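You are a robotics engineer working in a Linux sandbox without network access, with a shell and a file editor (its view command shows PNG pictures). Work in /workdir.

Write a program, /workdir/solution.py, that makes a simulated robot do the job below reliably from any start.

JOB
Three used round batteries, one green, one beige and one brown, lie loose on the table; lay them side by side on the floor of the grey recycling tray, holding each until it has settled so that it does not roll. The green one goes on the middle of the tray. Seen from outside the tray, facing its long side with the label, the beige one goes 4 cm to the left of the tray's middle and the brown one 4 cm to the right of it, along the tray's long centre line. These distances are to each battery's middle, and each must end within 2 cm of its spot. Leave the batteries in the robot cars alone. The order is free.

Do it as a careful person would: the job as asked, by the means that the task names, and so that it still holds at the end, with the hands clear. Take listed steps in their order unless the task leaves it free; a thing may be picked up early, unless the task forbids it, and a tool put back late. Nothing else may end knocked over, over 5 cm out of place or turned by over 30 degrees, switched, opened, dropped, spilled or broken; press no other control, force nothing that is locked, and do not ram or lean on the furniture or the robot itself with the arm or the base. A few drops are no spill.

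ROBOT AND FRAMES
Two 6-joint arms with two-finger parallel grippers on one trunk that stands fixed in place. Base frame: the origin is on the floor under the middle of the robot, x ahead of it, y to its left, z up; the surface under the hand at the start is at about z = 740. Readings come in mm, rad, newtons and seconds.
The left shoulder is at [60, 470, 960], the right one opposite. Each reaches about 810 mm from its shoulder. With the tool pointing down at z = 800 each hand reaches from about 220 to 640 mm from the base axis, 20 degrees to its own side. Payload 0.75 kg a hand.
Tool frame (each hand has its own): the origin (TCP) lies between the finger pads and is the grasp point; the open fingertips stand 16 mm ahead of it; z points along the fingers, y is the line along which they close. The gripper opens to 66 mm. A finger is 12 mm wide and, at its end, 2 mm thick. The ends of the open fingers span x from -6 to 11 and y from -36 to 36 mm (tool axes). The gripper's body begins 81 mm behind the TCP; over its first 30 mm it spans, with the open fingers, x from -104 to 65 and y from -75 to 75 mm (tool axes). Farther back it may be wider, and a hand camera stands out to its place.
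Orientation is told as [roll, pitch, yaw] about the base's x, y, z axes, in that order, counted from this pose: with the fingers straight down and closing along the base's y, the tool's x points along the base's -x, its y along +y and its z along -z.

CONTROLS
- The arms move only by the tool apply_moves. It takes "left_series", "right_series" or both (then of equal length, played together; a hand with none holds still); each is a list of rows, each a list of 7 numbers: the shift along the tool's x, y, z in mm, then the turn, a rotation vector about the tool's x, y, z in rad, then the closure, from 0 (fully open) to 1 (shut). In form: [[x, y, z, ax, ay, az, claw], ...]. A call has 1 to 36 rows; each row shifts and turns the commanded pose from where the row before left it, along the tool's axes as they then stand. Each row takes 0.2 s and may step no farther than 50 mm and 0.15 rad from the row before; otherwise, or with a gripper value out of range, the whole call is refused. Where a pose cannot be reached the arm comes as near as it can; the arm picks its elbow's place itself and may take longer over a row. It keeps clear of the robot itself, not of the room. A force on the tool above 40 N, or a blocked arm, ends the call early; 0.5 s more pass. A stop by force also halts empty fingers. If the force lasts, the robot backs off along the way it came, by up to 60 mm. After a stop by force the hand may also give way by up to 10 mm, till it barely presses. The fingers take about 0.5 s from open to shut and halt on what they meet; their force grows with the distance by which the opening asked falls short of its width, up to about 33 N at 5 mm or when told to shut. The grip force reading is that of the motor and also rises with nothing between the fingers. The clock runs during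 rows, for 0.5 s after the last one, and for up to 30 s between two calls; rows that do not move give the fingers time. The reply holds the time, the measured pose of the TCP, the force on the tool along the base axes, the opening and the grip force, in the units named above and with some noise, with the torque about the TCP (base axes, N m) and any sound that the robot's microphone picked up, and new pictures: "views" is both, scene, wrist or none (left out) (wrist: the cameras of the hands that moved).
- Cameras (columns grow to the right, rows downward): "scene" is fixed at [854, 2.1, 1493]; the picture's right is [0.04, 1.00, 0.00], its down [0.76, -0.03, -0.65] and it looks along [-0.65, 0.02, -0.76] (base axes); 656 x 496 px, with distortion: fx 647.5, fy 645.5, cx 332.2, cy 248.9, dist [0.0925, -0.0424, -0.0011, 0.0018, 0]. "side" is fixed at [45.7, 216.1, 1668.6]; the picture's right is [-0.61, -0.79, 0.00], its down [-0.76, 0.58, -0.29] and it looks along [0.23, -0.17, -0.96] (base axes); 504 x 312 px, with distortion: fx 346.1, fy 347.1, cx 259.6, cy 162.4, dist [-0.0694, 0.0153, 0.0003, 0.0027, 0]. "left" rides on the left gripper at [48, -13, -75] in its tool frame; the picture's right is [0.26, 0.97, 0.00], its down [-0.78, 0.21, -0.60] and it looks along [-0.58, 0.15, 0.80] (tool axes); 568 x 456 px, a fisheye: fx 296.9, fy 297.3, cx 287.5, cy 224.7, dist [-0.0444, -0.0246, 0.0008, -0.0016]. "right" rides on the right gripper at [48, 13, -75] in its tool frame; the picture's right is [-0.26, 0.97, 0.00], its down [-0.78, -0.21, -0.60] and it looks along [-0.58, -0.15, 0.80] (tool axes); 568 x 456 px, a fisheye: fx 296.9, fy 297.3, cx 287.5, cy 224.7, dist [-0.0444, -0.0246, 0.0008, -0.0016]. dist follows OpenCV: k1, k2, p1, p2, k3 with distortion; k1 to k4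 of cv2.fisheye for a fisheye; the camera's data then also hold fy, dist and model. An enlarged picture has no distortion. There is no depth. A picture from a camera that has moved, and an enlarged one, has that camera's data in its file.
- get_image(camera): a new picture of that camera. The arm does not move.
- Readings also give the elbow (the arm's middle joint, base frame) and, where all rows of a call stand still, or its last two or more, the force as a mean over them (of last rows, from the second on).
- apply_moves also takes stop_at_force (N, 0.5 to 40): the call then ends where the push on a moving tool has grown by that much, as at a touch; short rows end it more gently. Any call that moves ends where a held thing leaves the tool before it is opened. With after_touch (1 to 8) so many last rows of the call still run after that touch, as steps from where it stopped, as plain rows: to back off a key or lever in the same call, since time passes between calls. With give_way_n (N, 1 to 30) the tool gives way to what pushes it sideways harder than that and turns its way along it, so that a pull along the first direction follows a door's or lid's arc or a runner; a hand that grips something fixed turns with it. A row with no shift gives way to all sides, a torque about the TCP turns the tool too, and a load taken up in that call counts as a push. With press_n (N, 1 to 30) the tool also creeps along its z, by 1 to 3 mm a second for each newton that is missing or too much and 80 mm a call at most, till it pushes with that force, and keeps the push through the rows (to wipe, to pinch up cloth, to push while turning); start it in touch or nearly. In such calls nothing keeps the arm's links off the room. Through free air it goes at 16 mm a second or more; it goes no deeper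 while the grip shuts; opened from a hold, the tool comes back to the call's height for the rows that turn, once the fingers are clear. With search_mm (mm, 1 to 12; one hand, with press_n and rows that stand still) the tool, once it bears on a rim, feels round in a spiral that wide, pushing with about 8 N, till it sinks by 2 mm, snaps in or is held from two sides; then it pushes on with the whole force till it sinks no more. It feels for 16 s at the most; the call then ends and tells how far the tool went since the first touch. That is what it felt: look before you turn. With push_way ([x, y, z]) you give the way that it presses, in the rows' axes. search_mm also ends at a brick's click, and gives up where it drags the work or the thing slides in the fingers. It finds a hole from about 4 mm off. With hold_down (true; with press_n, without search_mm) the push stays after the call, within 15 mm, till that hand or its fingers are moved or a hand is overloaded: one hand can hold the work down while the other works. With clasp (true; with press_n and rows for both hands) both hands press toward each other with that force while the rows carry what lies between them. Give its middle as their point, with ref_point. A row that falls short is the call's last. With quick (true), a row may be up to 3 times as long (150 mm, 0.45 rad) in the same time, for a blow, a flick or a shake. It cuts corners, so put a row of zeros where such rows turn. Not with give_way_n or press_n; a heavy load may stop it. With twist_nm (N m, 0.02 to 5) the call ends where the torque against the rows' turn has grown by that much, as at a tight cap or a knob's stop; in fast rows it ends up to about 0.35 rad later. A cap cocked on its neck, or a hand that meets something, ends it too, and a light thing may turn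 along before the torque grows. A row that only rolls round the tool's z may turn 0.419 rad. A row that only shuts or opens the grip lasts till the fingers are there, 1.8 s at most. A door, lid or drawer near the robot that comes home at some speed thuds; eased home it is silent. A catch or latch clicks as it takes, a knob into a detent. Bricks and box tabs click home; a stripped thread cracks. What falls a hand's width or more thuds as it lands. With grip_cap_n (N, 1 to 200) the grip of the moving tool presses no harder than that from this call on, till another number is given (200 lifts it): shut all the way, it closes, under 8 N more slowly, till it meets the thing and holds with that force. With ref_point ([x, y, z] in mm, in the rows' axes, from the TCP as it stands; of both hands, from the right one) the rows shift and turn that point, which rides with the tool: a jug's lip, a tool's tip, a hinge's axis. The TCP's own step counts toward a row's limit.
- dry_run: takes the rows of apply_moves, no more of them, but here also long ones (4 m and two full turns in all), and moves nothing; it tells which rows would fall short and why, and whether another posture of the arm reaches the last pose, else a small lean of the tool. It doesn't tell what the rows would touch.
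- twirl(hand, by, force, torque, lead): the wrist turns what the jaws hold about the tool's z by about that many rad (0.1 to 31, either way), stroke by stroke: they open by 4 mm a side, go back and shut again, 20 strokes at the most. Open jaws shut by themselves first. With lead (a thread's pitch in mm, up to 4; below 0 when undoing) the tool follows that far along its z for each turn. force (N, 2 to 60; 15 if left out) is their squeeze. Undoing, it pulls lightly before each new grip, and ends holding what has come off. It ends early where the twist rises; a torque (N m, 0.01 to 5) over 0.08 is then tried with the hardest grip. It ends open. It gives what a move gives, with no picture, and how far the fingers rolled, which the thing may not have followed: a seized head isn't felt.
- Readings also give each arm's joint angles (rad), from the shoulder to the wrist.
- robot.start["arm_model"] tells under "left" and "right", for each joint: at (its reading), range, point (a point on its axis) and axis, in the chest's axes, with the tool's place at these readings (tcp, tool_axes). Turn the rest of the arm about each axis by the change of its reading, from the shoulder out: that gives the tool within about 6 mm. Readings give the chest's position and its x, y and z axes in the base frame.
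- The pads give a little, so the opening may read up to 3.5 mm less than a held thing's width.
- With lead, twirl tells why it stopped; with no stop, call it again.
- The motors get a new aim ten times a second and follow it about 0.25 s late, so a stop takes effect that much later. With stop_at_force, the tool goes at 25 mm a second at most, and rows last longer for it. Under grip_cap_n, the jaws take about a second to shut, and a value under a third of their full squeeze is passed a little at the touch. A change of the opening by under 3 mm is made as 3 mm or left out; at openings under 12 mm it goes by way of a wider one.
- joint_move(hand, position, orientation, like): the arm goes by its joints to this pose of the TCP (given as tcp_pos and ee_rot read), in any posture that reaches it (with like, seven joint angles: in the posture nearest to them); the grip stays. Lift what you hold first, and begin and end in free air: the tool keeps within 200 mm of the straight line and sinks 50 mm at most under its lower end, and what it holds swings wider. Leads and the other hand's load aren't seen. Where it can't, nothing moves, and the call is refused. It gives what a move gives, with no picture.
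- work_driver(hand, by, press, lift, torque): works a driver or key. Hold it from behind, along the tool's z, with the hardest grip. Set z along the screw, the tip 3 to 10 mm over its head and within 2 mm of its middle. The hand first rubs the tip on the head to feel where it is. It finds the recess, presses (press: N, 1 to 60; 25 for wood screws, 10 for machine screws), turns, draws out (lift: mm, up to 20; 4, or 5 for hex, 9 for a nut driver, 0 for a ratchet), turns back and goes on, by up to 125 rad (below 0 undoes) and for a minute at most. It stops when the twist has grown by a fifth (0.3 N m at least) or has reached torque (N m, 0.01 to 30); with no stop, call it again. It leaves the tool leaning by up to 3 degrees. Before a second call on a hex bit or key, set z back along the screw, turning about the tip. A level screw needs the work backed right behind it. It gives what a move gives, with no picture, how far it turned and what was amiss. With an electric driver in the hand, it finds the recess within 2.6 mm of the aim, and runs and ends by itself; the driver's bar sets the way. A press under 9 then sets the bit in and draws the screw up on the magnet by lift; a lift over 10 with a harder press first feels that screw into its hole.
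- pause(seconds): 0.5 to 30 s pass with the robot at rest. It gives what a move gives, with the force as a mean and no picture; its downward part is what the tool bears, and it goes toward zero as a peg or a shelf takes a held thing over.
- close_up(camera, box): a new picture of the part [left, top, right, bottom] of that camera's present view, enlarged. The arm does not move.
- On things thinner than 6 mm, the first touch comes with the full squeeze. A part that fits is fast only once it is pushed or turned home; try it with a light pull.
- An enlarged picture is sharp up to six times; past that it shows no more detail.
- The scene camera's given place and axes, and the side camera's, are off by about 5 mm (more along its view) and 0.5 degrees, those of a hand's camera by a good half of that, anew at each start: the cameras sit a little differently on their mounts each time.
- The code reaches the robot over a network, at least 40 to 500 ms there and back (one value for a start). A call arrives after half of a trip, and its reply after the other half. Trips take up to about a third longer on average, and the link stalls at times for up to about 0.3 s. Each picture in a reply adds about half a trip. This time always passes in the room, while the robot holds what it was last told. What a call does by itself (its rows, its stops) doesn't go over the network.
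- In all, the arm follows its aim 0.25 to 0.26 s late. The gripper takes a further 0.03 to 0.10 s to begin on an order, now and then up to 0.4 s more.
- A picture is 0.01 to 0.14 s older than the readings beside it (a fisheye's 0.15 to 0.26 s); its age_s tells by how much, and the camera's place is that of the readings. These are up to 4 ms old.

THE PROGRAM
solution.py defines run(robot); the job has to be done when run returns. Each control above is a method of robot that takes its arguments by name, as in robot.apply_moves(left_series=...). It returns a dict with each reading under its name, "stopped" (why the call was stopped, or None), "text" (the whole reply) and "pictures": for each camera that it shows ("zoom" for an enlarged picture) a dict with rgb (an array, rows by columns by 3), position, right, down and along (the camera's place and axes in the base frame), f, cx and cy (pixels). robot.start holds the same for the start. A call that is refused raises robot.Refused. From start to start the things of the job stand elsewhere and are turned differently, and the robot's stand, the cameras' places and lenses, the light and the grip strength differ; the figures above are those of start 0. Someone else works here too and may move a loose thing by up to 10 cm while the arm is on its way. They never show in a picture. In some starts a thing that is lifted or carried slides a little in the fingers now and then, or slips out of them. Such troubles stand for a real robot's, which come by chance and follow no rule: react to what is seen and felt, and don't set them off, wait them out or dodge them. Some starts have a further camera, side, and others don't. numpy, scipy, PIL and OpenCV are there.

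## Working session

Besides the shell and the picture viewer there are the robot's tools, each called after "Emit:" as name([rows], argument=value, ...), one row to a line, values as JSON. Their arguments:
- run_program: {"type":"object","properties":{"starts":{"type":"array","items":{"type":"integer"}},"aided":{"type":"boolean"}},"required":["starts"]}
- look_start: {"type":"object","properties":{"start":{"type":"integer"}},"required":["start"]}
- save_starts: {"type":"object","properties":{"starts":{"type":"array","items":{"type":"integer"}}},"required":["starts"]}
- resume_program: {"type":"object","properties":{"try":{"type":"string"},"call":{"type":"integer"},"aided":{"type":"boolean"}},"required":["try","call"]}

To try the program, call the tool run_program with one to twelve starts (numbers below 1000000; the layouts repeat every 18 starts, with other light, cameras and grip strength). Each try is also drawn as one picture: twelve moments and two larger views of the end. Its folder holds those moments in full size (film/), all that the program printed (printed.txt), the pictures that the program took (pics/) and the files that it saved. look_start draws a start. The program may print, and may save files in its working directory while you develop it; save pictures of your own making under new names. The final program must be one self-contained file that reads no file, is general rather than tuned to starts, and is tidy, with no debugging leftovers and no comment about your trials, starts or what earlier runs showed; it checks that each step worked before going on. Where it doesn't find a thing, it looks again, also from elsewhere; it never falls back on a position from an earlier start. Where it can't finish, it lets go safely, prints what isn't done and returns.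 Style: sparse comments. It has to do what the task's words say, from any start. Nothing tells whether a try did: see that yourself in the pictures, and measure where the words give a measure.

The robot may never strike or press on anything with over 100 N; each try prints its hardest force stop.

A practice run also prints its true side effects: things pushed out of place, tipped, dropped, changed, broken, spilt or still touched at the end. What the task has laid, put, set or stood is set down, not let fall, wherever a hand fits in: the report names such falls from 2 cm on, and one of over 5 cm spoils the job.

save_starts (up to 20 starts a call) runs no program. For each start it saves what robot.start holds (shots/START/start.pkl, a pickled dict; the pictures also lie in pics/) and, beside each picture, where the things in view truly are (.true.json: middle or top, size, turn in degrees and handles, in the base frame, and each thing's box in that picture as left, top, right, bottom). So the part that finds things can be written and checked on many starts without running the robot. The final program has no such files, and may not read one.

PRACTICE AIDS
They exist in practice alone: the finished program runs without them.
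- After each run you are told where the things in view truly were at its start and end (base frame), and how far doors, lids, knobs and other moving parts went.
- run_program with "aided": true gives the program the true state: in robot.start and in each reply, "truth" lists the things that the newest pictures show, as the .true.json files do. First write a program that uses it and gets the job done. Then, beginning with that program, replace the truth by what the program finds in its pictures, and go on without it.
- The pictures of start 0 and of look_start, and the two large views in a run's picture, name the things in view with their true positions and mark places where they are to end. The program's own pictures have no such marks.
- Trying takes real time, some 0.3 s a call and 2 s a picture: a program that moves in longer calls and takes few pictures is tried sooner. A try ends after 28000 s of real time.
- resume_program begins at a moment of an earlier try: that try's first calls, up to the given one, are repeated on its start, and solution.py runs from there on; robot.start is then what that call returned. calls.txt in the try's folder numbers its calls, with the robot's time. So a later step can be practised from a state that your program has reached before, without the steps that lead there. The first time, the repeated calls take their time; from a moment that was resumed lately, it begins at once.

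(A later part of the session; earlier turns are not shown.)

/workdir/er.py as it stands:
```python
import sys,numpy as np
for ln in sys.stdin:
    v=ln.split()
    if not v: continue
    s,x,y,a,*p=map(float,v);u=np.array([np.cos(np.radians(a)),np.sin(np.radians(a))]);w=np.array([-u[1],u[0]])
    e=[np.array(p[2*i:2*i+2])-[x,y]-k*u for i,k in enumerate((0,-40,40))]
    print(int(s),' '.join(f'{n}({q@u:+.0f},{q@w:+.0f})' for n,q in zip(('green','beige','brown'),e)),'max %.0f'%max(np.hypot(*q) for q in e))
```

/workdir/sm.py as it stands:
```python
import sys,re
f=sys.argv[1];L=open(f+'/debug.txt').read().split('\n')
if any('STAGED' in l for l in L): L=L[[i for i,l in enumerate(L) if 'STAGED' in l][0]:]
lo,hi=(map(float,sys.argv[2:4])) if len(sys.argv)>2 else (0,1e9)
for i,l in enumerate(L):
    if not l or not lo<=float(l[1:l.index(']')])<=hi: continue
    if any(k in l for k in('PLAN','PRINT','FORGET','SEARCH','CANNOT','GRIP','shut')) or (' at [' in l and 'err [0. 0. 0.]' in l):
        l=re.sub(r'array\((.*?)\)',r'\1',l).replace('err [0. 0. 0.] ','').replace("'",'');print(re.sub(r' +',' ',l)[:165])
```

Emit:
run_program(starts=[212,213,214,215,216,217,218,219,220,221,222,223])

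```text
start 212: the program ran to its end; ended at 487 s after 269 calls; force stops 0; side effects: none; picture: runs/027_start212/film.png
truly, at the start (base frame, mm): rechargeable battery middle [304.0, -241.0, 747.0], turned -90.0 degrees; grey recycling tray floor top [318.0, -59.0, 742.0], turned 127.0 degrees; alkaline battery middle [412.0, 126.0, 747.0], turned -90.0 degrees; alkaline battery middle [376.0, -328.0, 747.0], turned -90.0 degrees; grey recycling tray middle [318.0, -59.0, 751.0], turned 127.0 degrees; pliers middle [477.0, -20.0, 748.0], turned -98.0 degrees; empty tape core middle [485.0, -255.0, 749.0], turned -90.0 degrees; marker pen middle [480.0, 160.0, 749.0], turned -70.0 degrees; tester plunger middle [525.0, -323.0, 759.0], slid to -0.0 (shut 0.0, open 8.0); battery tester middle [525.0, -365.0, 753.0], turned -90.0 degrees; insulating tape middle [540.0, -190.0, 749.0], turned -90.0 degrees; blue battery tray middle [505.0, -500.0, 751.0], turned -90.0 degrees; test wheel middle [655.0, -426.0, 790.0], turned to -0.0 degrees (shut 0.0, open 360.0); cross screwdriver middle [475.0, 330.0, 755.0], turned -78.0 degrees; motor test rig middle [675.0, -400.0, 770.0], turned -90.0 degrees; distance sensor middle [743.0, 101.0, 792.0], turned -92.0 degrees
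truly, at the end (base frame, mm): rechargeable battery middle [317.0, -58.0, 751.0], turned 37.0 degrees; grey recycling tray floor top [319.0, -58.0, 742.0], turned 128.0 degrees; alkaline battery middle [348.0, -85.0, 751.0], turned -143.0 degrees; alkaline battery middle [292.0, -30.0, 751.0], turned -143.0 degrees; cross screwdriver middle [475.0, 330.0, 755.0], turned -78.0 degrees; blue battery tray middle [505.0, -500.0, 751.0], turned -90.0 degrees; battery tester middle [525.0, -365.0, 753.0], turned -90.0 degrees; kitchen scale tare button middle [274.0, 635.0, 759.0], slid to -0.0 (shut 0.0, open 2.0); tester plunger middle [525.0, -323.0, 759.0], slid to -0.0 (shut 0.0, open 8.0); empty tape core middle [485.0, -255.0, 749.0], turned -90.0 degrees; sponge middle [385.0, -690.0, 756.0]; kitchen scale middle [360.0, 690.0, 749.0], turned -90.0 degrees; test wheel middle [655.0, -426.0, 790.0], turned to -0.0 degrees (shut 0.0, open 360.0); marker pen middle [480.0, 160.0, 749.0], turned -70.0 degrees; insulating tape middle [540.0, -190.0, 749.0], turned -90.0 degrees; motor test rig middle [675.0, -400.0, 770.0], turned -90.0 degrees
truly, parts that move: tester plunger slides from 0 (shut) to 8 (open) mm: -0 at the start, -0 to -0 on the way, -0 at the end; test wheel turns from 0 (shut) to 360 (open) degrees: -0 at the start, -0 to -0 on the way, -0 at the end; kitchen scale tare button slides from 0 (shut) to 2 (open) mm: -0 at the start, -0 to -0 on the way, -0 at the end; drive wheel turns from 0 (shut) to 360 (open) degrees: -0 at the start, -0 to -0 on the way, -0 at the end
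Setback: the right arm was stopped: stopped in row 10 (right hand): the held thing left the tool; the commanded pose is now the measured one
The green battery lies on its spot.
The brown battery lies on its spot.
The beige battery lies on its spot.

start 213: the program ran to its end; ended at 268 s after 168 calls; force stops 0; side effects: none; picture: runs/027_start213/film.png
truly, at the start (base frame, mm): rechargeable battery middle [343.0, -57.0, 747.0], turned -90.0 degrees; grey recycling tray floor top [308.0, 139.0, 742.0], turned -163.0 degrees; alkaline battery middle [361.0, 387.0, 747.0], turned -90.0 degrees; alkaline battery middle [386.0, -36.0, 747.0], turned -90.0 degrees; marker pen middle [479.0, 310.0, 749.0], turned -70.0 degrees; cross screwdriver middle [474.0, 480.0, 755.0], turned -78.0 degrees; grey recycling tray middle [308.0, 139.0, 751.0], turned -163.0 degrees; empty tape core middle [484.0, -105.0, 749.0], turned -90.0 degrees; pliers middle [476.0, 130.0, 748.0], turned -98.0 degrees; insulating tape middle [539.0, -40.0, 749.0], turned -90.0 degrees; tester plunger middle [524.0, -173.0, 759.0], slid to -0.0 (shut 0.0, open 8.0); battery tester middle [524.0, -215.0, 753.0], turned -90.0 degrees; computer power plug middle [751.0, 362.0, 744.0], turned -54.0 degrees
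truly, at the end (base frame, mm): rechargeable battery middle [305.0, 134.0, 751.0], turned -74.0 degrees; grey recycling tray floor top [309.0, 138.0, 742.0], turned -163.0 degrees; alkaline battery middle [343.0, 146.0, 751.0], turned -74.0 degrees; alkaline battery middle [267.0, 123.0, 751.0], turned -73.0 degrees; cross screwdriver middle [474.0, 480.0, 755.0], turned -78.0 degrees; sponge middle [435.0, -590.0, 756.0]; marker pen middle [479.0, 310.0, 749.0], turned -70.0 degrees; blue battery tray middle [555.0, -400.0, 751.0], turned -90.0 degrees; battery tester middle [524.0, -215.0, 753.0], turned -90.0 degrees; grey recycling tray middle [309.0, 138.0, 751.0], turned -163.0 degrees; sprung charger contact middle [549.0, -637.0, 760.0], slid to -0.0 (shut 0.0, open 3.0); tester plunger middle [524.0, -173.0, 759.0], slid to -0.0 (shut 0.0, open 8.0); charger lid middle [574.0, -655.0, 772.0], turned to -0.0 degrees (shut 0.0, open 105.0); pliers middle [476.0, 130.0, 748.0], turned -98.0 degrees; battery charger middle [570.0, -655.0, 754.0], turned -90.0 degrees; empty tape core middle [484.0, -105.0, 749.0], turned -90.0 degrees
truly, parts that move: tester plunger slides from 0 (shut) to 8 (open) mm: -0 at the start, -0 to -0 on the way, -0 at the end; kitchen scale tare button slides from 0 (shut) to 2 (open) mm: -0 at the start, -0 to -0 on the way, -0 at the end; charger lid turns from 0 (shut) to 105 (open) degrees: -0 at the start, -0 to -0 on the way, -0 at the end; drive wheel turns from 0 (shut) to 360 (open) degrees: -0 at the start, -0 to -0 on the way, -0 at the end; sprung charger contact slides from 0 (shut) to 3 (open) mm: -0 at the start, -0 to -0 on the way, -0 at the end
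The green battery lies on its spot.
The brown battery lies on its spot.
The beige battery lies on its spot.

start 214: the program ran to its end; ended at 335 s after 232 calls; force stops 0; side effects: none; picture: runs/027_start214/film.png
truly, at the start (base frame, mm): rechargeable battery middle [365.0, -78.0, 747.0], turned -90.0 degrees; grey recycling tray floor top [388.0, 107.0, 742.0], turned -166.0 degrees; alkaline battery middle [288.0, 444.0, 747.0], turned -90.0 degrees; alkaline battery middle [405.0, -38.0, 747.0], turned -90.0 degrees; grey recycling tray middle [388.0, 107.0, 751.0], turned -166.0 degrees; marker pen middle [530.0, 378.0, 749.0], turned -70.0 degrees; pliers middle [527.0, 198.0, 748.0], turned -98.0 degrees; empty tape core middle [535.0, -37.0, 749.0], turned -90.0 degrees; cross screwdriver middle [525.0, 548.0, 755.0], turned -78.0 degrees; tester plunger middle [575.0, -105.0, 759.0], slid to -0.0 (shut 0.0, open 8.0); insulating tape middle [590.0, 28.0, 749.0], turned -90.0 degrees; battery tester middle [575.0, -147.0, 753.0], turned -90.0 degrees; computer power plug middle [751.0, 362.0, 744.0], turned -54.0 degrees; distance sensor middle [793.0, 201.0, 792.0], turned -92.0 degrees; jumper wire middle [821.0, 376.0, 810.0]; single-board computer middle [801.0, 357.0, 750.0], turned -54.0 degrees
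truly, at the end (base frame, mm): rechargeable battery middle [387.0, 106.0, 751.0], turned -76.0 degrees; grey recycling tray floor top [389.0, 106.0, 742.0], turned -166.0 degrees; alkaline battery middle [426.0, 119.0, 751.0], turned -76.0 degrees; alkaline battery middle [348.0, 99.0, 751.0], turned -76.0 degrees; sponge middle [435.0, -590.0, 756.0]; marker pen middle [530.0, 378.0, 749.0], turned -70.0 degrees; cross screwdriver middle [525.0, 548.0, 755.0], turned -78.0 degrees; blue battery tray middle [555.0, -400.0, 751.0], turned -90.0 degrees; pliers middle [527.0, 198.0, 748.0], turned -98.0 degrees; sprung charger contact middle [549.0, -637.0, 760.0], slid to -0.0 (shut 0.0, open 3.0); kitchen scale tare button middle [324.0, 735.0, 759.0], slid to -0.0 (shut 0.0, open 2.0); charger lid middle [574.0, -655.0, 772.0], turned to -0.0 degrees (shut 0.0, open 105.0); grey recycling tray middle [389.0, 106.0, 751.0], turned -166.0 degrees; battery charger middle [570.0, -655.0, 754.0], turned -90.0 degrees; iron cord middle [683.0, -525.0, 748.0]; kitchen scale middle [410.0, 790.0, 749.0], turned -90.0 degrees
truly, parts that move: tester plunger slides from 0 (shut) to 8 (open) mm: -0 at the start, -0 to -0 on the way, -0 at the end; kitchen scale tare button slides from 0 (shut) to 2 (open) mm: -0 at the start, -0 to -0 on the way, -0 at the end; charger lid turns from 0 (shut) to 105 (open) degrees: -0 at the start, -0 to -0 on the way, -0 at the end; test wheel turns from 0 (shut) to 360 (open) degrees: -0 at the start, -0 to -0 on the way, -0 at the end; drive wheel turns from 0 (shut) to 360 (open) degrees: -0 at the start, -0 to -0 on the way, -0 at the end; sprung charger contact slides from 0 (shut) to 3 (open) mm: -0 at the start, -0 to -0 on the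 way, -0 at the end
Setback: the left arm was stopped: stopped in row 10 (left hand): the held thing left the tool; the commanded pose is now the measured one
Setback: the left arm was stopped: stopped in row 10 (left hand): the held thing left the tool; the commanded pose is now the measured one
The green battery lies on its spot.
The brown battery lies on its spot.
The beige battery lies on its spot.

start 215: the program ran to its end; ended at 339 s after 239 calls; force stops 0; side effects: none; picture: runs/027_start215/film.png
truly, at the start (base frame, mm): rechargeable battery middle [270.0, -219.0, 747.0], turned -90.0 degrees; grey recycling tray floor top [337.0, 1.0, 742.0], turned 40.0 degrees; alkaline battery middle [265.0, 287.0, 747.0], turned -90.0 degrees; alkaline battery middle [484.0, -156.0, 747.0], turned -90.0 degrees; empty tape core middle [485.0, -250.0, 749.0], turned -90.0 degrees; marker pen middle [480.0, 165.0, 749.0], turned -70.0 degrees; insulating tape middle [540.0, -185.0, 749.0], turned -90.0 degrees; grey recycling tray middle [337.0, 1.0, 751.0], turned 40.0 degrees; pliers middle [477.0, -15.0, 748.0], turned -98.0 degrees; tester plunger middle [525.0, -318.0, 759.0], slid to -0.0 (shut 0.0, open 8.0); cross screwdriver middle [475.0, 335.0, 755.0], turned -78.0 degrees; battery tester middle [525.0, -360.0, 753.0], turned -90.0 degrees; jumper wire middle [750.0, -150.0, 809.0]; drive wheel middle [731.0, -189.0, 773.0], turned to -0.0 degrees (shut 0.0, open 360.0); jumper wire middle [771.0, -175.0, 861.0]; jumper wire middle [752.0, -154.0, 803.0]
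truly, at the end (base frame, mm): rechargeable battery middle [336.0, 3.0, 751.0], turned -50.0 degrees; grey recycling tray floor top [337.0, 1.0, 742.0], turned 40.0 degrees; alkaline battery middle [306.0, -24.0, 751.0], turned -50.0 degrees; alkaline battery middle [365.0, 31.0, 751.0], turned -49.0 degrees; cross screwdriver middle [475.0, 335.0, 755.0], turned -78.0 degrees; blue battery tray middle [505.0, -500.0, 751.0], turned -90.0 degrees; battery tester middle [525.0, -360.0, 753.0], turned -90.0 degrees; kitchen scale tare button middle [274.0, 635.0, 759.0], slid to -0.0 (shut 0.0, open 2.0); tester plunger middle [525.0, -318.0, 759.0], slid to -0.0 (shut 0.0, open 8.0); empty tape core middle [485.0, -250.0, 749.0], turned -90.0 degrees; sponge middle [385.0, -690.0, 756.0]; kitchen scale middle [360.0, 690.0, 749.0], turned -90.0 degrees; test wheel middle [655.0, -426.0, 790.0], turned to -0.0 degrees (shut 0.0, open 360.0); marker pen middle [480.0, 165.0, 749.0], turned -70.0 degrees; insulating tape middle [540.0, -185.0, 749.0], turned -90.0 degrees; motor test rig middle [675.0, -400.0, 770.0], turned -90.0 degrees
truly, parts that move: tester plunger slides from 0 (shut) to 8 (open) mm: -0 at the start, -0 to -0 on the way, -0 at the end; drive wheel turns from 0 (shut) to 360 (open) degrees: -0 at the start, -0 to -0 on the way, -0 at the end; kitchen scale tare button slides from 0 (shut) to 2 (open) mm: -0 at the start, -0 to -0 on the way, -0 at the end; test wheel turns from 0 (shut) to 360 (open) degrees: -0 at the start, -0 to -0 on the way, -0 at the end
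Setback: the green battery needs another approach
The green battery lies on its spot.
The brown battery lies on its spot.
The beige battery lies on its spot.

start 216: the program ran to its end; ended at 357 s after 229 calls; force stops 0; side effects: none; picture: runs/027_start216/film.png
truly, at the start (base frame, mm): rechargeable battery middle [395.0, -143.0, 747.0], turned -90.0 degrees; grey recycling tray floor top [369.0, 47.0, 742.0], turned 64.0 degrees; alkaline battery middle [301.0, 274.0, 747.0], turned -90.0 degrees; alkaline battery middle [513.0, -189.0, 747.0], turned -90.0 degrees; pliers middle [577.0, 137.0, 748.0], turned -98.0 degrees; grey recycling tray middle [369.0, 47.0, 751.0], turned 64.0 degrees; marker pen middle [580.0, 317.0, 749.0], turned -70.0 degrees; empty tape core middle [585.0, -98.0, 749.0], turned -90.0 degrees; tester plunger middle [625.0, -166.0, 759.0], slid to -0.0 (shut 0.0, open 8.0); insulating tape middle [640.0, -33.0, 749.0], turned -90.0 degrees; cross screwdriver middle [575.0, 487.0, 755.0], turned -78.0 degrees; battery tester middle [625.0, -208.0, 753.0], turned -90.0 degrees
truly, at the end (base frame, mm): rechargeable battery middle [368.0, 49.0, 751.0], turned 154.0 degrees; grey recycling tray floor top [369.0, 47.0, 742.0], turned 64.0 degrees; alkaline battery middle [350.0, 14.0, 751.0], turned -26.0 degrees; alkaline battery middle [385.0, 84.0, 751.0], turned -26.0 degrees; cross screwdriver middle [575.0, 487.0, 755.0], turned -78.0 degrees; kitchen scale tare button middle [374.0, 685.0, 759.0], slid to -0.0 (shut 0.0, open 2.0); sponge middle [485.0, -640.0, 756.0]; marker pen middle [580.0, 317.0, 749.0], turned -70.0 degrees; blue battery tray middle [605.0, -450.0, 751.0], turned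 -90.0 degrees; kitchen scale middle [460.0, 740.0, 749.0], turned -90.0 degrees; sprung charger contact middle [599.0, -687.0, 760.0], slid to -0.0 (shut 0.0, open 3.0); pliers middle [577.0, 137.0, 748.0], turned -98.0 degrees; battery tester middle [625.0, -208.0, 753.0], turned -90.0 degrees; grey recycling tray middle [369.0, 47.0, 751.0], turned 64.0 degrees; charger lid middle [624.0, -705.0, 772.0], turned to -0.0 degrees (shut 0.0, open 105.0); tester plunger middle [625.0, -166.0, 759.0], slid to -0.0 (shut 0.0, open 8.0)
truly, parts that move: tester plunger slides from 0 (shut) to 8 (open) mm: -0 at the start, -0 to -0 on the way, -0 at the end; kitchen scale tare button slides from 0 (shut) to 2 (open) mm: -0 at the start, -0 to -0 on the way, -0 at the end; charger lid turns from 0 (shut) to 105 (open) degrees: -0 at the start, -0 to -0 on the way, -0 at the end; test wheel turns from 0 (shut) to 360 (open) degrees: -0 at the start, -0 to -0 on the way, -0 at the end; drive wheel turns from 0 (shut) to 360 (open) degrees: -0 at the start, -0 to -0 on the way, -0 at the end; sprung charger contact slides from 0 (shut) to 3 (open) mm: -0 at the start, -0 to -0 on the way, -0 at the end
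The green battery lies on its spot.
The brown battery lies on its spot.
The beige battery lies on its spot.

start 217: the program ran to its end; ended at 262 s after 188 calls; force stops 0; side effects: none; picture: runs/027_start217/film.png
truly, at the start (base frame, mm): rechargeable battery middle [319.0, -101.0, 747.0], turned -90.0 degrees; grey recycling tray floor top [349.0, 39.0, 742.0], turned -172.0 degrees; alkaline battery middle [403.0, 361.0, 747.0], turned -90.0 degrees; alkaline battery middle [458.0, -60.0, 747.0], turned -90.0 degrees; grey recycling tray middle [349.0, 39.0, 751.0], turned -172.0 degrees; marker pen middle [530.0, 244.0, 749.0], turned -70.0 degrees; pliers middle [527.0, 64.0, 748.0], turned -98.0 degrees; cross screwdriver middle [525.0, 414.0, 755.0], turned -78.0 degrees; empty tape core middle [535.0, -171.0, 749.0], turned -90.0 degrees; insulating tape middle [590.0, -106.0, 749.0], turned -90.0 degrees; tester plunger middle [575.0, -239.0, 759.0], slid to -0.0 (shut 0.0, open 8.0)
truly, at the end (base frame, mm): rechargeable battery middle [345.0, 39.0, 751.0], turned -82.0 degrees; grey recycling tray floor top [349.0, 39.0, 742.0], turned -172.0 degrees; alkaline battery middle [385.0, 46.0, 751.0], turned -81.0 degrees; alkaline battery middle [305.0, 33.0, 751.0], turned -81.0 degrees; cross screwdriver middle [525.0, 414.0, 755.0], turned -78.0 degrees; kitchen scale tare button middle [324.0, 635.0, 759.0], slid to -0.0 (shut 0.0, open 2.0); blue battery tray middle [555.0, -500.0, 751.0], turned -90.0 degrees; kitchen scale middle [410.0, 690.0, 749.0], turned -90.0 degrees; sponge middle [435.0, -690.0, 756.0]; marker pen middle [530.0, 244.0, 749.0], turned -70.0 degrees; battery tester middle [575.0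, -281.0, 753.0], turned -90.0 degrees; tester plunger middle [575.0, -239.0, 759.0], slid to -0.0 (shut 0.0, open 8.0); empty tape core middle [535.0, -171.0, 749.0], turned -90.0 degrees; test wheel middle [705.0, -426.0, 790.0], turned to -0.0 degrees (shut 0.0, open 360.0); sprung charger contact middle [549.0, -737.0, 760.0], slid to -0.0 (shut 0.0, open 3.0); motor test rig middle [725.0, -400.0, 770.0], turned -90.0 degrees
truly, parts that move: tester plunger slides from 0 (shut) to 8 (open) mm: -0 at the start, -0 to -0 on the way, -0 at the end; kitchen scale tare button slides from 0 (shut) to 2 (open) mm: -0 at the start, -0 to -0 on the way, -0 at the end; test wheel turns from 0 (shut) to 360 (open) degrees: -0 at the start, -0 to -0 on the way, -0 at the end; drive wheel turns from 0 (shut) to 360 (open) degrees: -0 at the start, -0 to -0 on the way, -0 at the end; sprung charger contact slides from 0 (shut) to 3 (open) mm: -0 at the start, -0 to -0 on the way, -0 at the end
The green battery lies on its spot.
The brown battery lies on its spot.
The beige battery lies on its spot.

start 218: the program ran to its end; ended at 279 s after 163 calls; force stops 0; side effects: none; picture: runs/027_start218/film.png
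truly, at the start (base frame, mm): rechargeable battery middle [290.0, -167.0, 747.0], turned -90.0 degrees; grey recycling tray floor top [290.0, 31.0, 742.0], turned -105.0 degrees; alkaline battery middle [339.0, 169.0, 747.0], turned -90.0 degrees; alkaline battery middle [343.0, -218.0, 747.0], turned -90.0 degrees; marker pen middle [426.0, 210.0, 749.0], turned -70.0 degrees; empty tape core middle [431.0, -205.0, 749.0], turned -90.0 degrees; pliers middle [423.0, 30.0, 748.0], turned -98.0 degrees; insulating tape middle [486.0, -140.0, 749.0], turned -90.0 degrees; tester plunger middle [471.0, -273.0, 759.0], slid to -0.0 (shut 0.0, open 8.0); grey recycling tray middle [290.0, 31.0, 751.0], turned -105.0 degrees; battery tester middle [471.0, -315.0, 753.0], turned -90.0 degrees; cross screwdriver middle [421.0, 380.0, 755.0], turned -78.0 degrees; computer power plug middle [751.0, 262.0, 744.0], turned -54.0 degrees; distance sensor middle [793.0, 101.0, 792.0], turned -92.0 degrees; blue battery tray middle [555.0, -500.0, 751.0], turned -90.0 degrees; drive wheel middle [781.0, -189.0, 773.0], turned to -0.0 degrees (shut 0.0, open 360.0)
truly, at the end (base frame, mm): rechargeable battery middle [288.0, 34.0, 751.0], turned 164.0 degrees; grey recycling tray floor top [290.0, 31.0, 742.0], turned -105.0 degrees; alkaline battery middle [305.0, 73.0, 751.0], turned -17.0 degrees; alkaline battery middle [275.0, -5.0, 751.0], turned 164.0 degrees; cross screwdriver middle [421.0, 380.0, 755.0], turned -78.0 degrees; battery tester middle [471.0, -315.0, 753.0], turned -90.0 degrees; tester plunger middle [471.0, -273.0, 759.0], slid to -0.0 (shut 0.0, open 8.0); blue battery tray middle [555.0, -500.0, 751.0], turned -90.0 degrees; empty tape core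 middle [431.0, -205.0, 749.0], turned -90.0 degrees; marker pen middle [426.0, 210.0, 749.0], turned -70.0 degrees; sponge middle [435.0, -690.0, 756.0]; kitchen scale middle [410.0, 690.0, 749.0], turned -90.0 degrees; insulating tape middle [486.0, -140.0, 749.0], turned -90.0 degrees; test wheel middle [705.0, -426.0, 790.0], turned to -0.0 degrees (shut 0.0, open 360.0); sprung charger contact middle [549.0, -737.0, 760.0], slid to -0.0 (shut 0.0, open 3.0); motor test rig middle [725.0, -400.0, 770.0], turned -90.0 degrees
truly, parts that move: tester plunger slides from 0 (shut) to 8 (open) mm: -0 at the start, -0 to -0 on the way, -0 at the end; drive wheel turns from 0 (shut) to 360 (open) degrees: -0 at the start, -0 to -0 on the way, -0 at the end; kitchen scale tare button slides from 0 (shut) to 2 (open) mm: -0 at the start, -0 to -0 on the way, -0 at the end; test wheel turns from 0 (shut) to 360 (open) degrees: -0 at the start, -0 to -0 on the way, -0 at the end; charger lid turns from 0 (shut) to 105 (open) degrees: -0 at the start, -0 to -0 on the way, -0 at the end; sprung charger contact slides from 0 (shut) to 3 (open) mm: -0 at the start, -0 to -0 on the way, -0 at the end
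The green battery lies on its spot.
The brown battery lies on its spot.
The beige battery lies on its spot.

start 219: the program ran to its end; ended at 375 s after 211 calls; force stops 0; side effects: none; picture: runs/027_start219/film.png
truly, at the start (base frame, mm): rechargeable battery middle [360.0, -193.0, 747.0], turned -90.0 degrees; grey recycling tray floor top [352.0, -24.0, 742.0], turned 15.0 degrees; alkaline battery middle [390.0, 365.0, 747.0], turned -90.0 degrees; alkaline battery middle [516.0, -234.0, 747.0], turned -90.0 degrees; tester plunger middle [614.0, -223.0, 759.0], slid to -0.0 (shut 0.0, open 8.0); empty tape core middle [574.0, -155.0, 749.0], turned -90.0 degrees; battery tester middle [614.0, -265.0, 753.0], turned -90.0 degrees; pliers middle [566.0, 80.0, 748.0], turned -98.0 degrees; grey recycling tray middle [352.0, -24.0, 751.0], turned 15.0 degrees; marker pen middle [569.0, 260.0, 749.0], turned -70.0 degrees; blue battery tray middle [555.0, -450.0, 751.0], turned -90.0 degrees; insulating tape middle [629.0, -90.0, 749.0], turned -90.0 degrees; test wheel middle [705.0, -376.0, 790.0], turned to -0.0 degrees (shut 0.0, open 360.0); motor test rig middle [725.0, -350.0, 770.0], turned -90.0 degrees; drive wheel middle [781.0, -139.0, 773.0], turned to -0.0 degrees (shut 0.0, open 360.0); jumper wire middle [821.0, -125.0, 861.0]
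truly, at the end (base frame, mm): rechargeable battery middle [355.0, -19.0, 751.0], turned -74.0 degrees; grey recycling tray floor top [353.0, -23.0, 742.0], turned 15.0 degrees; alkaline battery middle [314.0, -33.0, 751.0], turned -75.0 degrees; alkaline battery middle [387.0, -9.0, 751.0], turned -75.0 degrees; blue battery tray middle [555.0, -450.0, 751.0], turned -90.0 degrees; cross screwdriver middle [564.0, 430.0, 755.0], turned -77.0 degrees; sponge middle [435.0, -640.0, 756.0]; kitchen scale tare button middle [324.0, 685.0, 759.0], slid to -0.0 (shut 0.0, open 2.0); marker pen middle [569.0, 260.0, 749.0], turned -70.0 degrees; kitchen scale middle [410.0, 740.0, 749.0], turned -90.0 degrees; battery tester middle [614.0, -265.0, 753.0], turned -90.0 degrees; sprung charger contact middle [549.0, -687.0, 760.0], slid to -0.0 (shut 0.0, open 3.0); tester plunger middle [614.0, -223.0, 759.0], slid to -0.0 (shut 0.0, open 8.0); test wheel middle [705.0, -376.0, 790.0], turned to -0.0 degrees (shut 0.0, open 360.0); charger lid middle [574.0, -705.0, 772.0], turned to -0.0 degrees (shut 0.0, open 105.0); empty tape core middle [574.0, -155.0, 749.0], turned -90.0 degrees
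truly, parts that move: tester plunger slides from 0 (shut) to 8 (open) mm: -0 at the start, -0 to -0 on the way, -0 at the end; test wheel turns from 0 (shut) to 360 (open) degrees: -0 at the start, -0 to -0 on the way, -0 at the end; drive wheel turns from 0 (shut) to 360 (open) degrees: -0 at the start, -0 to -0 on the way, -0 at the end; kitchen scale tare button slides from 0 (shut) to 2 (open) mm: -0 at the start, -0 to -0 on the way, -0 at the end; charger lid turns from 0 (shut) to 105 (open) degrees: -0 at the start, -0 to -0 on the way, -0 at the end; upload button slides from 0 (shut) to 1 (open) mm: -0 at the start, -0 to -0 on the way, -0 at the end; sprung charger contact slides from 0 (shut) to 3 (open) mm: -0 at the start, -0 to -0 on the way, -0 at the end
Setback: the left arm was stopped: stopped in row 8 (left hand): the held thing left the tool; the commanded pose is now the measured one
The green battery lies on its spot.
The brown battery lies on its spot.
The beige battery lies on its spot.

start 220: the program ran to its end; ended at 402 s after 262 calls; force stops 0; side effects: none; picture: runs/027_start220/film.png
truly, at the start (base frame, mm): rechargeable battery middle [439.0, -153.0, 747.0], turned -90.0 degrees; grey recycling tray floor top [387.0, 110.0, 742.0], turned -176.0 degrees; alkaline battery middle [319.0, 232.0, 747.0], turned -90.0 degrees; alkaline battery middle [488.0, -184.0, 747.0], turned -90.0 degrees; empty tape core middle [585.0, -145.0, 749.0], turned -90.0 degrees; grey recycling tray middle [387.0, 110.0, 751.0], turned -176.0 degrees; tester plunger middle [625.0, -213.0, 759.0], slid to -0.0 (shut 0.0, open 8.0); insulating tape middle [640.0, -80.0, 749.0], turned -90.0 degrees; battery tester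 middle [625.0, -255.0, 753.0], turned -90.0 degrees; pliers middle [577.0, 90.0, 748.0], turned -98.0 degrees; marker pen middle [580.0, 270.0, 749.0], turned -70.0 degrees
truly, at the end (base frame, mm): rechargeable battery middle [394.0, 108.0, 751.0], turned -86.0 degrees; grey recycling tray floor top [387.0, 110.0, 742.0], turned -176.0 degrees; alkaline battery middle [431.0, 110.0, 751.0], turned -85.0 degrees; alkaline battery middle [358.0, 106.0, 751.0], turned -87.0 degrees; kitchen scale tare button middle [374.0, 635.0, 759.0], slid to -0.0 (shut 0.0, open 2.0); cross screwdriver middle [575.0, 440.0, 755.0], turned -78.0 degrees; blue battery tray middle [605.0, -500.0, 751.0], turned -90.0 degrees; kitchen scale middle [460.0, 690.0, 749.0], turned -90.0 degrees; sponge middle [485.0, -690.0, 756.0]; marker pen middle [580.0, 270.0, 749.0], turned -70.0 degrees; grey recycling tray middle [387.0, 110.0, 751.0], turned -176.0 degrees; battery tester middle [625.0, -255.0, 753.0], turned -90.0 degrees; tester plunger middle [625.0, -213.0, 759.0], slid to -0.0 (shut 0.0, open 8.0); empty tape core middle [585.0, -145.0, 749.0], turned -90.0 degrees; sprung charger contact middle [599.0, -737.0, 760.0], slid to -0.0 (shut 0.0, open 3.0); pliers middle [577.0, 90.0, 748.0], turned -98.0 degrees
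truly, parts that move: tester plunger slides from 0 (shut) to 8 (open) mm: -0 at the start, -0 to -0 on the way, -0 at the end; kitchen scale tare button slides from 0 (shut) to 2 (open) mm: -0 at the start, -0 to -0 on the way, -0 at the end; test wheel turns from 0 (shut) to 360 (open) degrees: -0 at the start, -0 to -0 on the way, -0 at the end; drive wheel turns from 0 (shut) to 360 (open) degrees: -0 at the start, -0 to -0 on the way, -0 at the end; sprung charger contact slides from 0 (shut) to 3 (open) mm: -0 at the start, -0 to -0 on the way, -0 at the end
The green battery lies on its spot.
The brown battery lies on its spot.
The beige battery lies on its spot.

start 221: the program ran to its end; ended at 366 s after 222 calls; force stops 0; side effects: none; picture: runs/027_start221/film.png
truly, at the start (base frame, mm): rechargeable battery middle [419.0, -114.0, 747.0], turned -90.0 degrees; grey recycling tray floor top [348.0, 19.0, 742.0], turned -9.0 degrees; alkaline battery middle [313.0, 357.0, 747.0], turned -90.0 degrees; alkaline battery middle [371.0, -202.0, 747.0], turned -90.0 degrees; empty tape core middle [489.0, -155.0, 749.0], turned -90.0 degrees; pliers middle [481.0, 80.0, 748.0], turned -98.0 degrees; grey recycling tray middle [348.0, 19.0, 751.0], turned -9.0 degrees; insulating tape middle [544.0, -90.0, 749.0], turned -90.0 degrees; marker pen middle [484.0, 260.0, 749.0], turned -70.0 degrees; tester plunger middle [529.0, -223.0, 759.0], slid to -0.0 (shut 0.0, open 8.0); battery tester middle [529.0, -265.0, 753.0], turned -90.0 degrees; cross screwdriver middle [479.0, 430.0, 755.0], turned -78.0 degrees; blue battery tray middle [605.0, -450.0, 751.0], turned -90.0 degrees
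truly, at the end (base frame, mm): rechargeable battery middle [353.0, 24.0, 751.0], turned -97.0 degrees; grey recycling tray floor top [349.0, 19.0, 742.0], turned -9.0 degrees; alkaline battery middle [312.0, 35.0, 751.0], turned -99.0 degrees; alkaline battery middle [390.0, 17.0, 751.0], turned -99.0 degrees; cross screwdriver middle [479.0, 430.0, 755.0], turned -78.0 degrees; marker pen middle [484.0, 260.0, 749.0], turned -70.0 degrees; sponge middle [485.0, -640.0, 756.0]; battery tester middle [529.0, -265.0, 753.0], turned -90.0 degrees; blue battery tray middle [605.0, -450.0, 751.0], turned -90.0 degrees; tester plunger middle [529.0, -223.0, 759.0], slid to -0.0 (shut 0.0, open 8.0); empty tape core middle [489.0, -155.0, 749.0], turned -90.0 degrees; pliers middle [481.0, 80.0, 748.0], turned -98.0 degrees; sprung charger contact middle [599.0, -687.0, 760.0], slid to -0.0 (shut 0.0, open 3.0); charger lid middle [624.0, -705.0, 772.0], turned to -0.0 degrees (shut 0.0, open 105.0); battery charger middle [620.0, -705.0, 754.0], turned -90.0 degrees; insulating tape middle [544.0, -90.0, 749.0], turned -90.0 degrees
truly, parts that move: tester plunger slides from 0 (shut) to 8 (open) mm: -0 at the start, -0 to -0 on the way, -0 at the end; kitchen scale tare button slides from 0 (shut) to 2 (open) mm: -0 at the start, -0 to -0 on the way, -0 at the end; charger lid turns from 0 (shut) to 105 (open) degrees: -0 at the start, -0 to -0 on the way, -0 at the end; drive wheel turns from 0 (shut) to 360 (open) degrees: -0 at the start, -0 to -0 on the way, -0 at the end; test wheel turns from 0 (shut) to 360 (open) degrees: -0 at the start, -0 to -0 on the way, -0 at the end; sprung charger contact slides from 0 (shut) to 3 (open) mm: -0 at the start, -0 to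 -0 on the way, -0 at the end
Setback: the beige battery is not where it was seen
The green battery lies on its spot.
The brown battery lies on its spot.
The beige battery lies on its spot.

start 222: the program ran to its end; ended at 662 s after 462 calls; force stops 0; side effects: none; picture: runs/027_start222/film.png
truly, at the start (base frame, mm): rechargeable battery middle [354.0, -103.0, 747.0], turned -90.0 degrees; grey recycling tray floor top [342.0, 121.0, 742.0], turned 157.0 degrees; alkaline battery middle [301.0, 325.0, 747.0], turned -90.0 degrees; alkaline battery middle [447.0, 0.0, 747.0], turned -90.0 degrees; pliers middle [477.0, 170.0, 748.0], turned -98.0 degrees; grey recycling tray middle [342.0, 121.0, 751.0], turned 157.0 degrees; marker pen middle [480.0, 350.0, 749.0], turned -70.0 degrees; empty tape core middle [485.0, -65.0, 749.0], turned -90.0 degrees; insulating tape middle [540.0, 0.0, 749.0], turned -90.0 degrees; tester plunger middle [525.0, -133.0, 759.0], slid to -0.0 (shut 0.0, open 8.0); cross screwdriver middle [475.0, 520.0, 755.0], turned -78.0 degrees; battery tester middle [525.0, -175.0, 753.0], turned -90.0 degrees; computer power plug middle [701.0, 312.0, 744.0], turned -54.0 degrees; distance sensor middle [743.0, 151.0, 792.0], turned -92.0 degrees
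truly, at the end (base frame, mm): rechargeable battery middle [345.0, 131.0, 751.0], turned -111.0 degrees; grey recycling tray floor top [343.0, 127.0, 742.0], turned 160.0 degrees; alkaline battery middle [383.0, 119.0, 751.0], turned -111.0 degrees; alkaline battery middle [305.0, 145.0, 751.0], turned -109.0 degrees; marker pen middle [480.0, 350.0, 749.0], turned -70.0 degrees; cross screwdriver middle [475.0, 520.0, 755.0], turned -78.0 degrees; blue battery tray middle [505.0, -450.0, 751.0], turned -90.0 degrees; sponge middle [385.0, -640.0, 756.0]; pliers middle [477.0, 170.0, 748.0], turned -98.0 degrees; grey recycling tray middle [343.0, 127.0, 751.0], turned 160.0 degrees; sprung charger contact middle [499.0, -687.0, 760.0], slid to -0.0 (shut 0.0, open 3.0); test wheel middle [655.0, -376.0, 790.0], turned to -0.0 degrees (shut 0.0, open 360.0); kitchen scale middle [360.0, 740.0, 749.0], turned -90.0 degrees; battery tester middle [525.0, -175.0, 753.0], turned -90.0 degrees; charger lid middle [524.0, -705.0, 772.0], turned to -0.0 degrees (shut 0.0, open 105.0); iron cord middle [633.0, -575.0, 748.0]
truly, parts that move: tester plunger slides from 0 (shut) to 8 (open) mm: -0 at the start, -0 to -0 on the way, -0 at the end; kitchen scale tare button slides from 0 (shut) to 2 (open) mm: -0 at the start, -0 to -0 on the way, -0 at the end; test wheel turns from 0 (shut) to 360 (open) degrees: -0 at the start, -0 to -0 on the way, -0 at the end; charger lid turns from 0 (shut) to 105 (open) degrees: -0 at the start, -0 to -0 on the way, -0 at the end; drive wheel turns from 0 (shut) to 360 (open) degrees: -0 at the start, -0 to -0 on the way, -0 at the end; sprung charger contact slides from 0 (shut) to 3 (open) mm: -0 at the start, -0 to -0 on the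 way, -0 at the end
Setback: the left arm was stopped: stopped in row 7 (left hand): the held thing left the tool; the commanded pose is now the measured one
Setback: the fingers did not close on the brown battery
Setback: the left arm was stopped: stopped in row 6 (left hand): the held thing left the tool; the commanded pose is now the measured one
Setback: the fingers did not close on the brown battery
Setback: the fingers did not close on the brown battery
The green battery lies on its spot.
The brown battery lies on its spot.
The beige battery lies on its spot.

start 223: the program ran to its end; ended at 240 s after 162 calls; force stops 0; side effects: none; picture: runs/027_start223/film.png
truly, at the start (base frame, mm): rechargeable battery middle [295.0, -203.0, 747.0], turned -90.0 degrees; grey recycling tray floor top [364.0, 59.0, 742.0], turned 173.0 degrees; alkaline battery middle [358.0, 251.0, 747.0], turned -90.0 degrees; alkaline battery middle [331.0, -63.0, 747.0], turned -90.0 degrees; empty tape core middle [498.0, -155.0, 749.0], turned -90.0 degrees; insulating tape middle [553.0, -90.0, 749.0], turned -90.0 degrees; tester plunger middle [538.0, -223.0, 759.0], slid to -0.0 (shut 0.0, open 8.0); grey recycling tray middle [364.0, 59.0, 751.0], turned 173.0 degrees; battery tester middle [538.0, -265.0, 753.0], turned -90.0 degrees; pliers middle [490.0, 80.0, 748.0], turned -98.0 degrees; marker pen middle [493.0, 260.0, 749.0], turned -70.0 degrees; drive wheel middle [781.0, -139.0, 773.0], turned to -0.0 degrees (shut 0.0, open 360.0); jumper wire middle [800.0, -100.0, 809.0]; cross screwdriver middle [488.0, 430.0, 755.0], turned -78.0 degrees; jumper wire middle [802.0, -104.0, 803.0]; jumper wire middle [821.0, -125.0, 861.0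]
truly, at the end (base frame, mm): rechargeable battery middle [355.0, 57.0, 751.0], turned -98.0 degrees; grey recycling tray floor top [365.0, 60.0, 742.0], turned 173.0 degrees; alkaline battery middle [405.0, 55.0, 751.0], turned -97.0 degrees; alkaline battery middle [318.0, 62.0, 751.0], turned -93.0 degrees; cross screwdriver middle [488.0, 430.0, 755.0], turned -78.0 degrees; sponge middle [435.0, -640.0, 756.0]; blue battery tray middle [555.0, -450.0, 751.0], turned -90.0 degrees; marker pen middle [493.0, 260.0, 749.0], turned -70.0 degrees; battery tester middle [538.0, -265.0, 753.0], turned -90.0 degrees; tester plunger middle [538.0, -223.0, 759.0], slid to -0.0 (shut 0.0, open 8.0); kitchen scale middle [410.0, 740.0, 749.0], turned -90.0 degrees; sprung charger contact middle [549.0, -687.0, 760.0], slid to -0.0 (shut 0.0, open 3.0); empty tape core middle [498.0, -155.0, 749.0], turned -90.0 degrees; charger lid middle [574.0, -705.0, 772.0], turned to -0.0 degrees (shut 0.0, open 105.0); battery charger middle [570.0, -705.0, 754.0], turned -90.0 degrees; test wheel middle [705.0, -376.0, 790.0], turned to -0.0 degrees (shut 0.0, open 360.0)
truly, parts that move: tester plunger slides from 0 (shut) to 8 (open) mm: -0 at the start, -0 to -0 on the way, -0 at the end; drive wheel turns from 0 (shut) to 360 (open) degrees: -0 at the start, -0 to -0 on the way, -0 at the end; kitchen scale tare button slides from 0 (shut) to 2 (open) mm: -0 at the start, -0 to -0 on the way, -0 at the end; charger lid turns from 0 (shut) to 105 (open) degrees: -0 at the start, -0 to -0 on the way, -0 at the end; test wheel turns from 0 (shut) to 360 (open) degrees: -0 at the start, -0 to -0 on the way, -0 at the end; sprung charger contact slides from 0 (shut) to 3 (open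) mm: -0 at the start, -0 to -0 on the way, -0 at the end
The green battery lies on its spot.
The brown battery lies on its spot.
The beige battery lies on its spot.
```

```bash
cd /workdir && python er.py <<'EOF'
212 319 -58 128 317 -58 348 -85 292 -30
213 309 138 -163 305 134 343 146 267 123
214 389 106 -166 387 106 426 119 348 99
215 337 1 40 336 3 306 -24 365 31
216 369 47 64 368 49 350 14 385 84
217 349 39 -172 345 39 385 46 305 33
218 290 31 -105 288 34 305 73 275 -5
219 353 -23 15 355 -19 314 -33 387 -9
220 387 110 -176 394 108 431 110 358 106
221 349 19 -9 353 24 312 35 390 17
222 343 127 160 345 131 383 119 305 145
223 365 60 173 355 57 405 55 318 62
EOF
python sm.py runs/027_start222
```

```text
212 green(+1,+2) beige(+1,-6) brown(-1,+4) max 6
213 green(+5,+3) beige(+5,+2) brown(+5,+2) max 6
214 green(+2,-0) beige(+1,-4) brown(+1,-3) max 4
215 green(+1,+2) beige(+0,+1) brown(+1,+5) max 5
216 green(+1,+2) beige(+2,+3) brown(+0,+2) max 3
217 green(+4,-1) beige(+3,-2) brown(+4,-0) max 4
218 green(-2,-3) beige(-4,+4) brown(-1,-5) max 6
219 green(+3,+3) beige(-0,+0) brown(-4,+5) max 6
220 green(-7,+2) beige(-4,+3) brown(-11,+2) max 11
221 green(+3,+6) beige(+1,+10) brown(+1,+4) max 10
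222 green(-1,-4) beige(-0,-6) brown(+2,-4) max 6
223 green(+10,+4) beige(-0,+0) brown(+7,+4) max 10
[25] PLAN (beige, left, 0.1, 0, [ 0., -0.], -88, [ 0., -0.], -113, None, 0.0, [0., 0.], 34, 0.0)
[34] GRIP 0.0 [0. 0.] 34 0.0 room 109.7
[57] #7 at [300.3 328.4 747.8] gap 34 sag -1.2 {beige: [299.8 324. ] 90d s0.89 off[ 4.4 -0.5]} 
[59] shut [300.6 328.6 748.1] gap 13.1
[112] PLAN (brown, left, 3.0, -15, [-15. , -2.8], -91, [-14.2, 4.9], -109, None, 0.0, [0., 0.], 34, 0.0)
[123] GRIP 0.0 [0. 0.] 34 0.0 room 34.9
[146] #18 at [443.2 6.2 747. ] gap 34 sag -4.1 {brown: [445.5 1.9] 95d s0.89 off[4.5 2. ]} {beige}
[148] shut [443.2 6.2 747.3] gap 13.1
[151] PRINT Setback: the left arm was stopped: stopped in row 7 (left hand): the held thing left the tool; the commanded pose is now the measured one
[158] PLAN (brown, left, 2.4, -15, [-15. , -2.9], -90, [-14.2, 4.9], -109, None, 0.0, [0., 0.], 34, 0.0)
[188] GRIP 0.0 [0. 0.] 34 0.0 room 11.9
[204] #32 at [361.2 31.7 760.8] gap 34 sag 11.5 {brown: [364.4 36.5] -171d s0.52 off[3.9 4.3]} {beige}
[206] shut [361.3 31.5 761.2] gap 0.0
[207] PRINT Setback: the fingers did not close on the brown battery
[216] PLAN (green, right, 4.7, 0, [ 0., -0.], 92, [ 0., -0.], 90, [294. -24.] 90d s1.00, 0.0, [0., 0.], 34, 0.0)
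[228] GRIP 0.0 [0. 0.] 34 0.0 room 119.1
[245] #39 at [ 353.7 -101.9 746.9] gap 34 sag -2.4 {green: [354. -98.9] 98d s0.72 off[-3. 0.6], brown: [340.2 31.1] -163d s0.66 off[ 26.3 131.1]} {beige}
[247] shut [ 353.8 -101.5 747.2] gap 13.1
[285] PLAN (green, left, 0.1, 0, [ 0., -0.], -89, [ 0., -0.], -108, None, 0.0, [0., 0.], 34, 0.0)
[299] GRIP 0.0 [0. 0.] 34 0.0 room 36.9
[318] #50 at [299.9 -21.8 747.6] gap 34 sag -1.5 {green: [298.9 -26.2] 88d s0.80 off[ 4.4 -0.9], brown: [362.3 39. ] -172d s0.65 off[70.1 51.6]} {beige}
[321] shut [299.5 -21.8 747.9] gap 13.1
[323] PRINT Setback: the left arm was stopped: stopped in row 6 (left hand): the held thing left the tool; the commanded pose is now the measured one
[330] PLAN (green, left, 0.1, -3, [-3. , 0.3], -96, [-2.9, 0.9], -108, None, 0.0, [0., 0.], 34, 0.0)
[344] GRIP 0.0 [0. 0.] 34 0.0 room 37.8
[361] #59 at [292.2 -20.9 747.7] gap 34 sag -1.4 {green: [291.5 -26. ] 87d s0.75 off[ 5.1 -0.4], brown: [362.2 39.5] -174d s0.61 off[76.4 52.2]} {beige}
[363] shut [292.1 -21.3 748.1] gap 13.1
[412] PLAN (brown, left, 6.1, 0, [ 0., -0.], 9, [ 0., -0.], -109, None, 0.0, [ 0.5, -3. ], 28, 6.0)
[431] GRIP 0.0 [11.3 5.1] 28 6.0 room 12.7
[443] #72 at [370.1 36.7 761.1] gap 28 sag 12.0 {green: [339.8 129.9] 73d s0.67 off[-80.4 -55.9], brown: [353.8 29.3] -169d s0.57 off[-17.4 -4. ]} {beige, green}
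[445] shut [370. 36.6 761.3] gap 0.0
[447] PRINT Setback: the fingers did not close on the brown battery
[454] PLAN (brown, left, 10.1, 0, [ 0., -0.], 11, [ 0., -0.], -105, None, 0.0, [12.4, -0.6], 28, 10.0)
[473] GRIP 0.0 [12.3 -0.8] 28 10.0 room 15.4
[488] #81 at [371.8 33.2 757.6] gap 28 sag 8.5 {green: [340.5 135.6] 74d s0.86 off[-89.3 -59. ], brown: [355.9 29.2] -171d s0.85 off[-16.4 -1.3]} {beige, green}
[490] shut [372.5 32.2 759.5] gap 0.0
[492] PRINT Setback: the fingers did not close on the brown battery
[498] PLAN (brown, left, 10.2, 0, [ 0., -0.], -81, [ 0., -0.], -60, [330. 0.] 120d s1.00, 1.57, [0., 0.], 63, 6.0)
[516] GRIP 1.57 [0. 0.] 63 6.0 room 15.9
[534] #90 at [358.7 36.7 748.6] gap 63 sag -0.5 {brown: [357.6 31.3] -174d s0.66 off[-1.6 -5.3]} {beige, green}
[536] shut [359.2 35.6 748.8] gap 49.0
[581] PLAN (brown, left, 0.3, 0, [ 0., -0.], -149, [ 0., -0.], -105, None, 0.0, [0., 0.], 34, 0.0)
[596] GRIP 0.0 [0. 0.] 34 0.0 room 52.6
[615] #101 at [330.4 6.3 747.6] gap 34 sag -1.6 {brown: [328.2 1.7] -148d s0.84 off[-4.3 -2.7]} {beige, green}
[618] shut [330.4 6.2 747.8] gap 13.1
[662] PRINT The green battery lies on its spot.
[662] PRINT The brown battery lies on its spot.
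[662] PRINT The beige battery lies on its spot.
```

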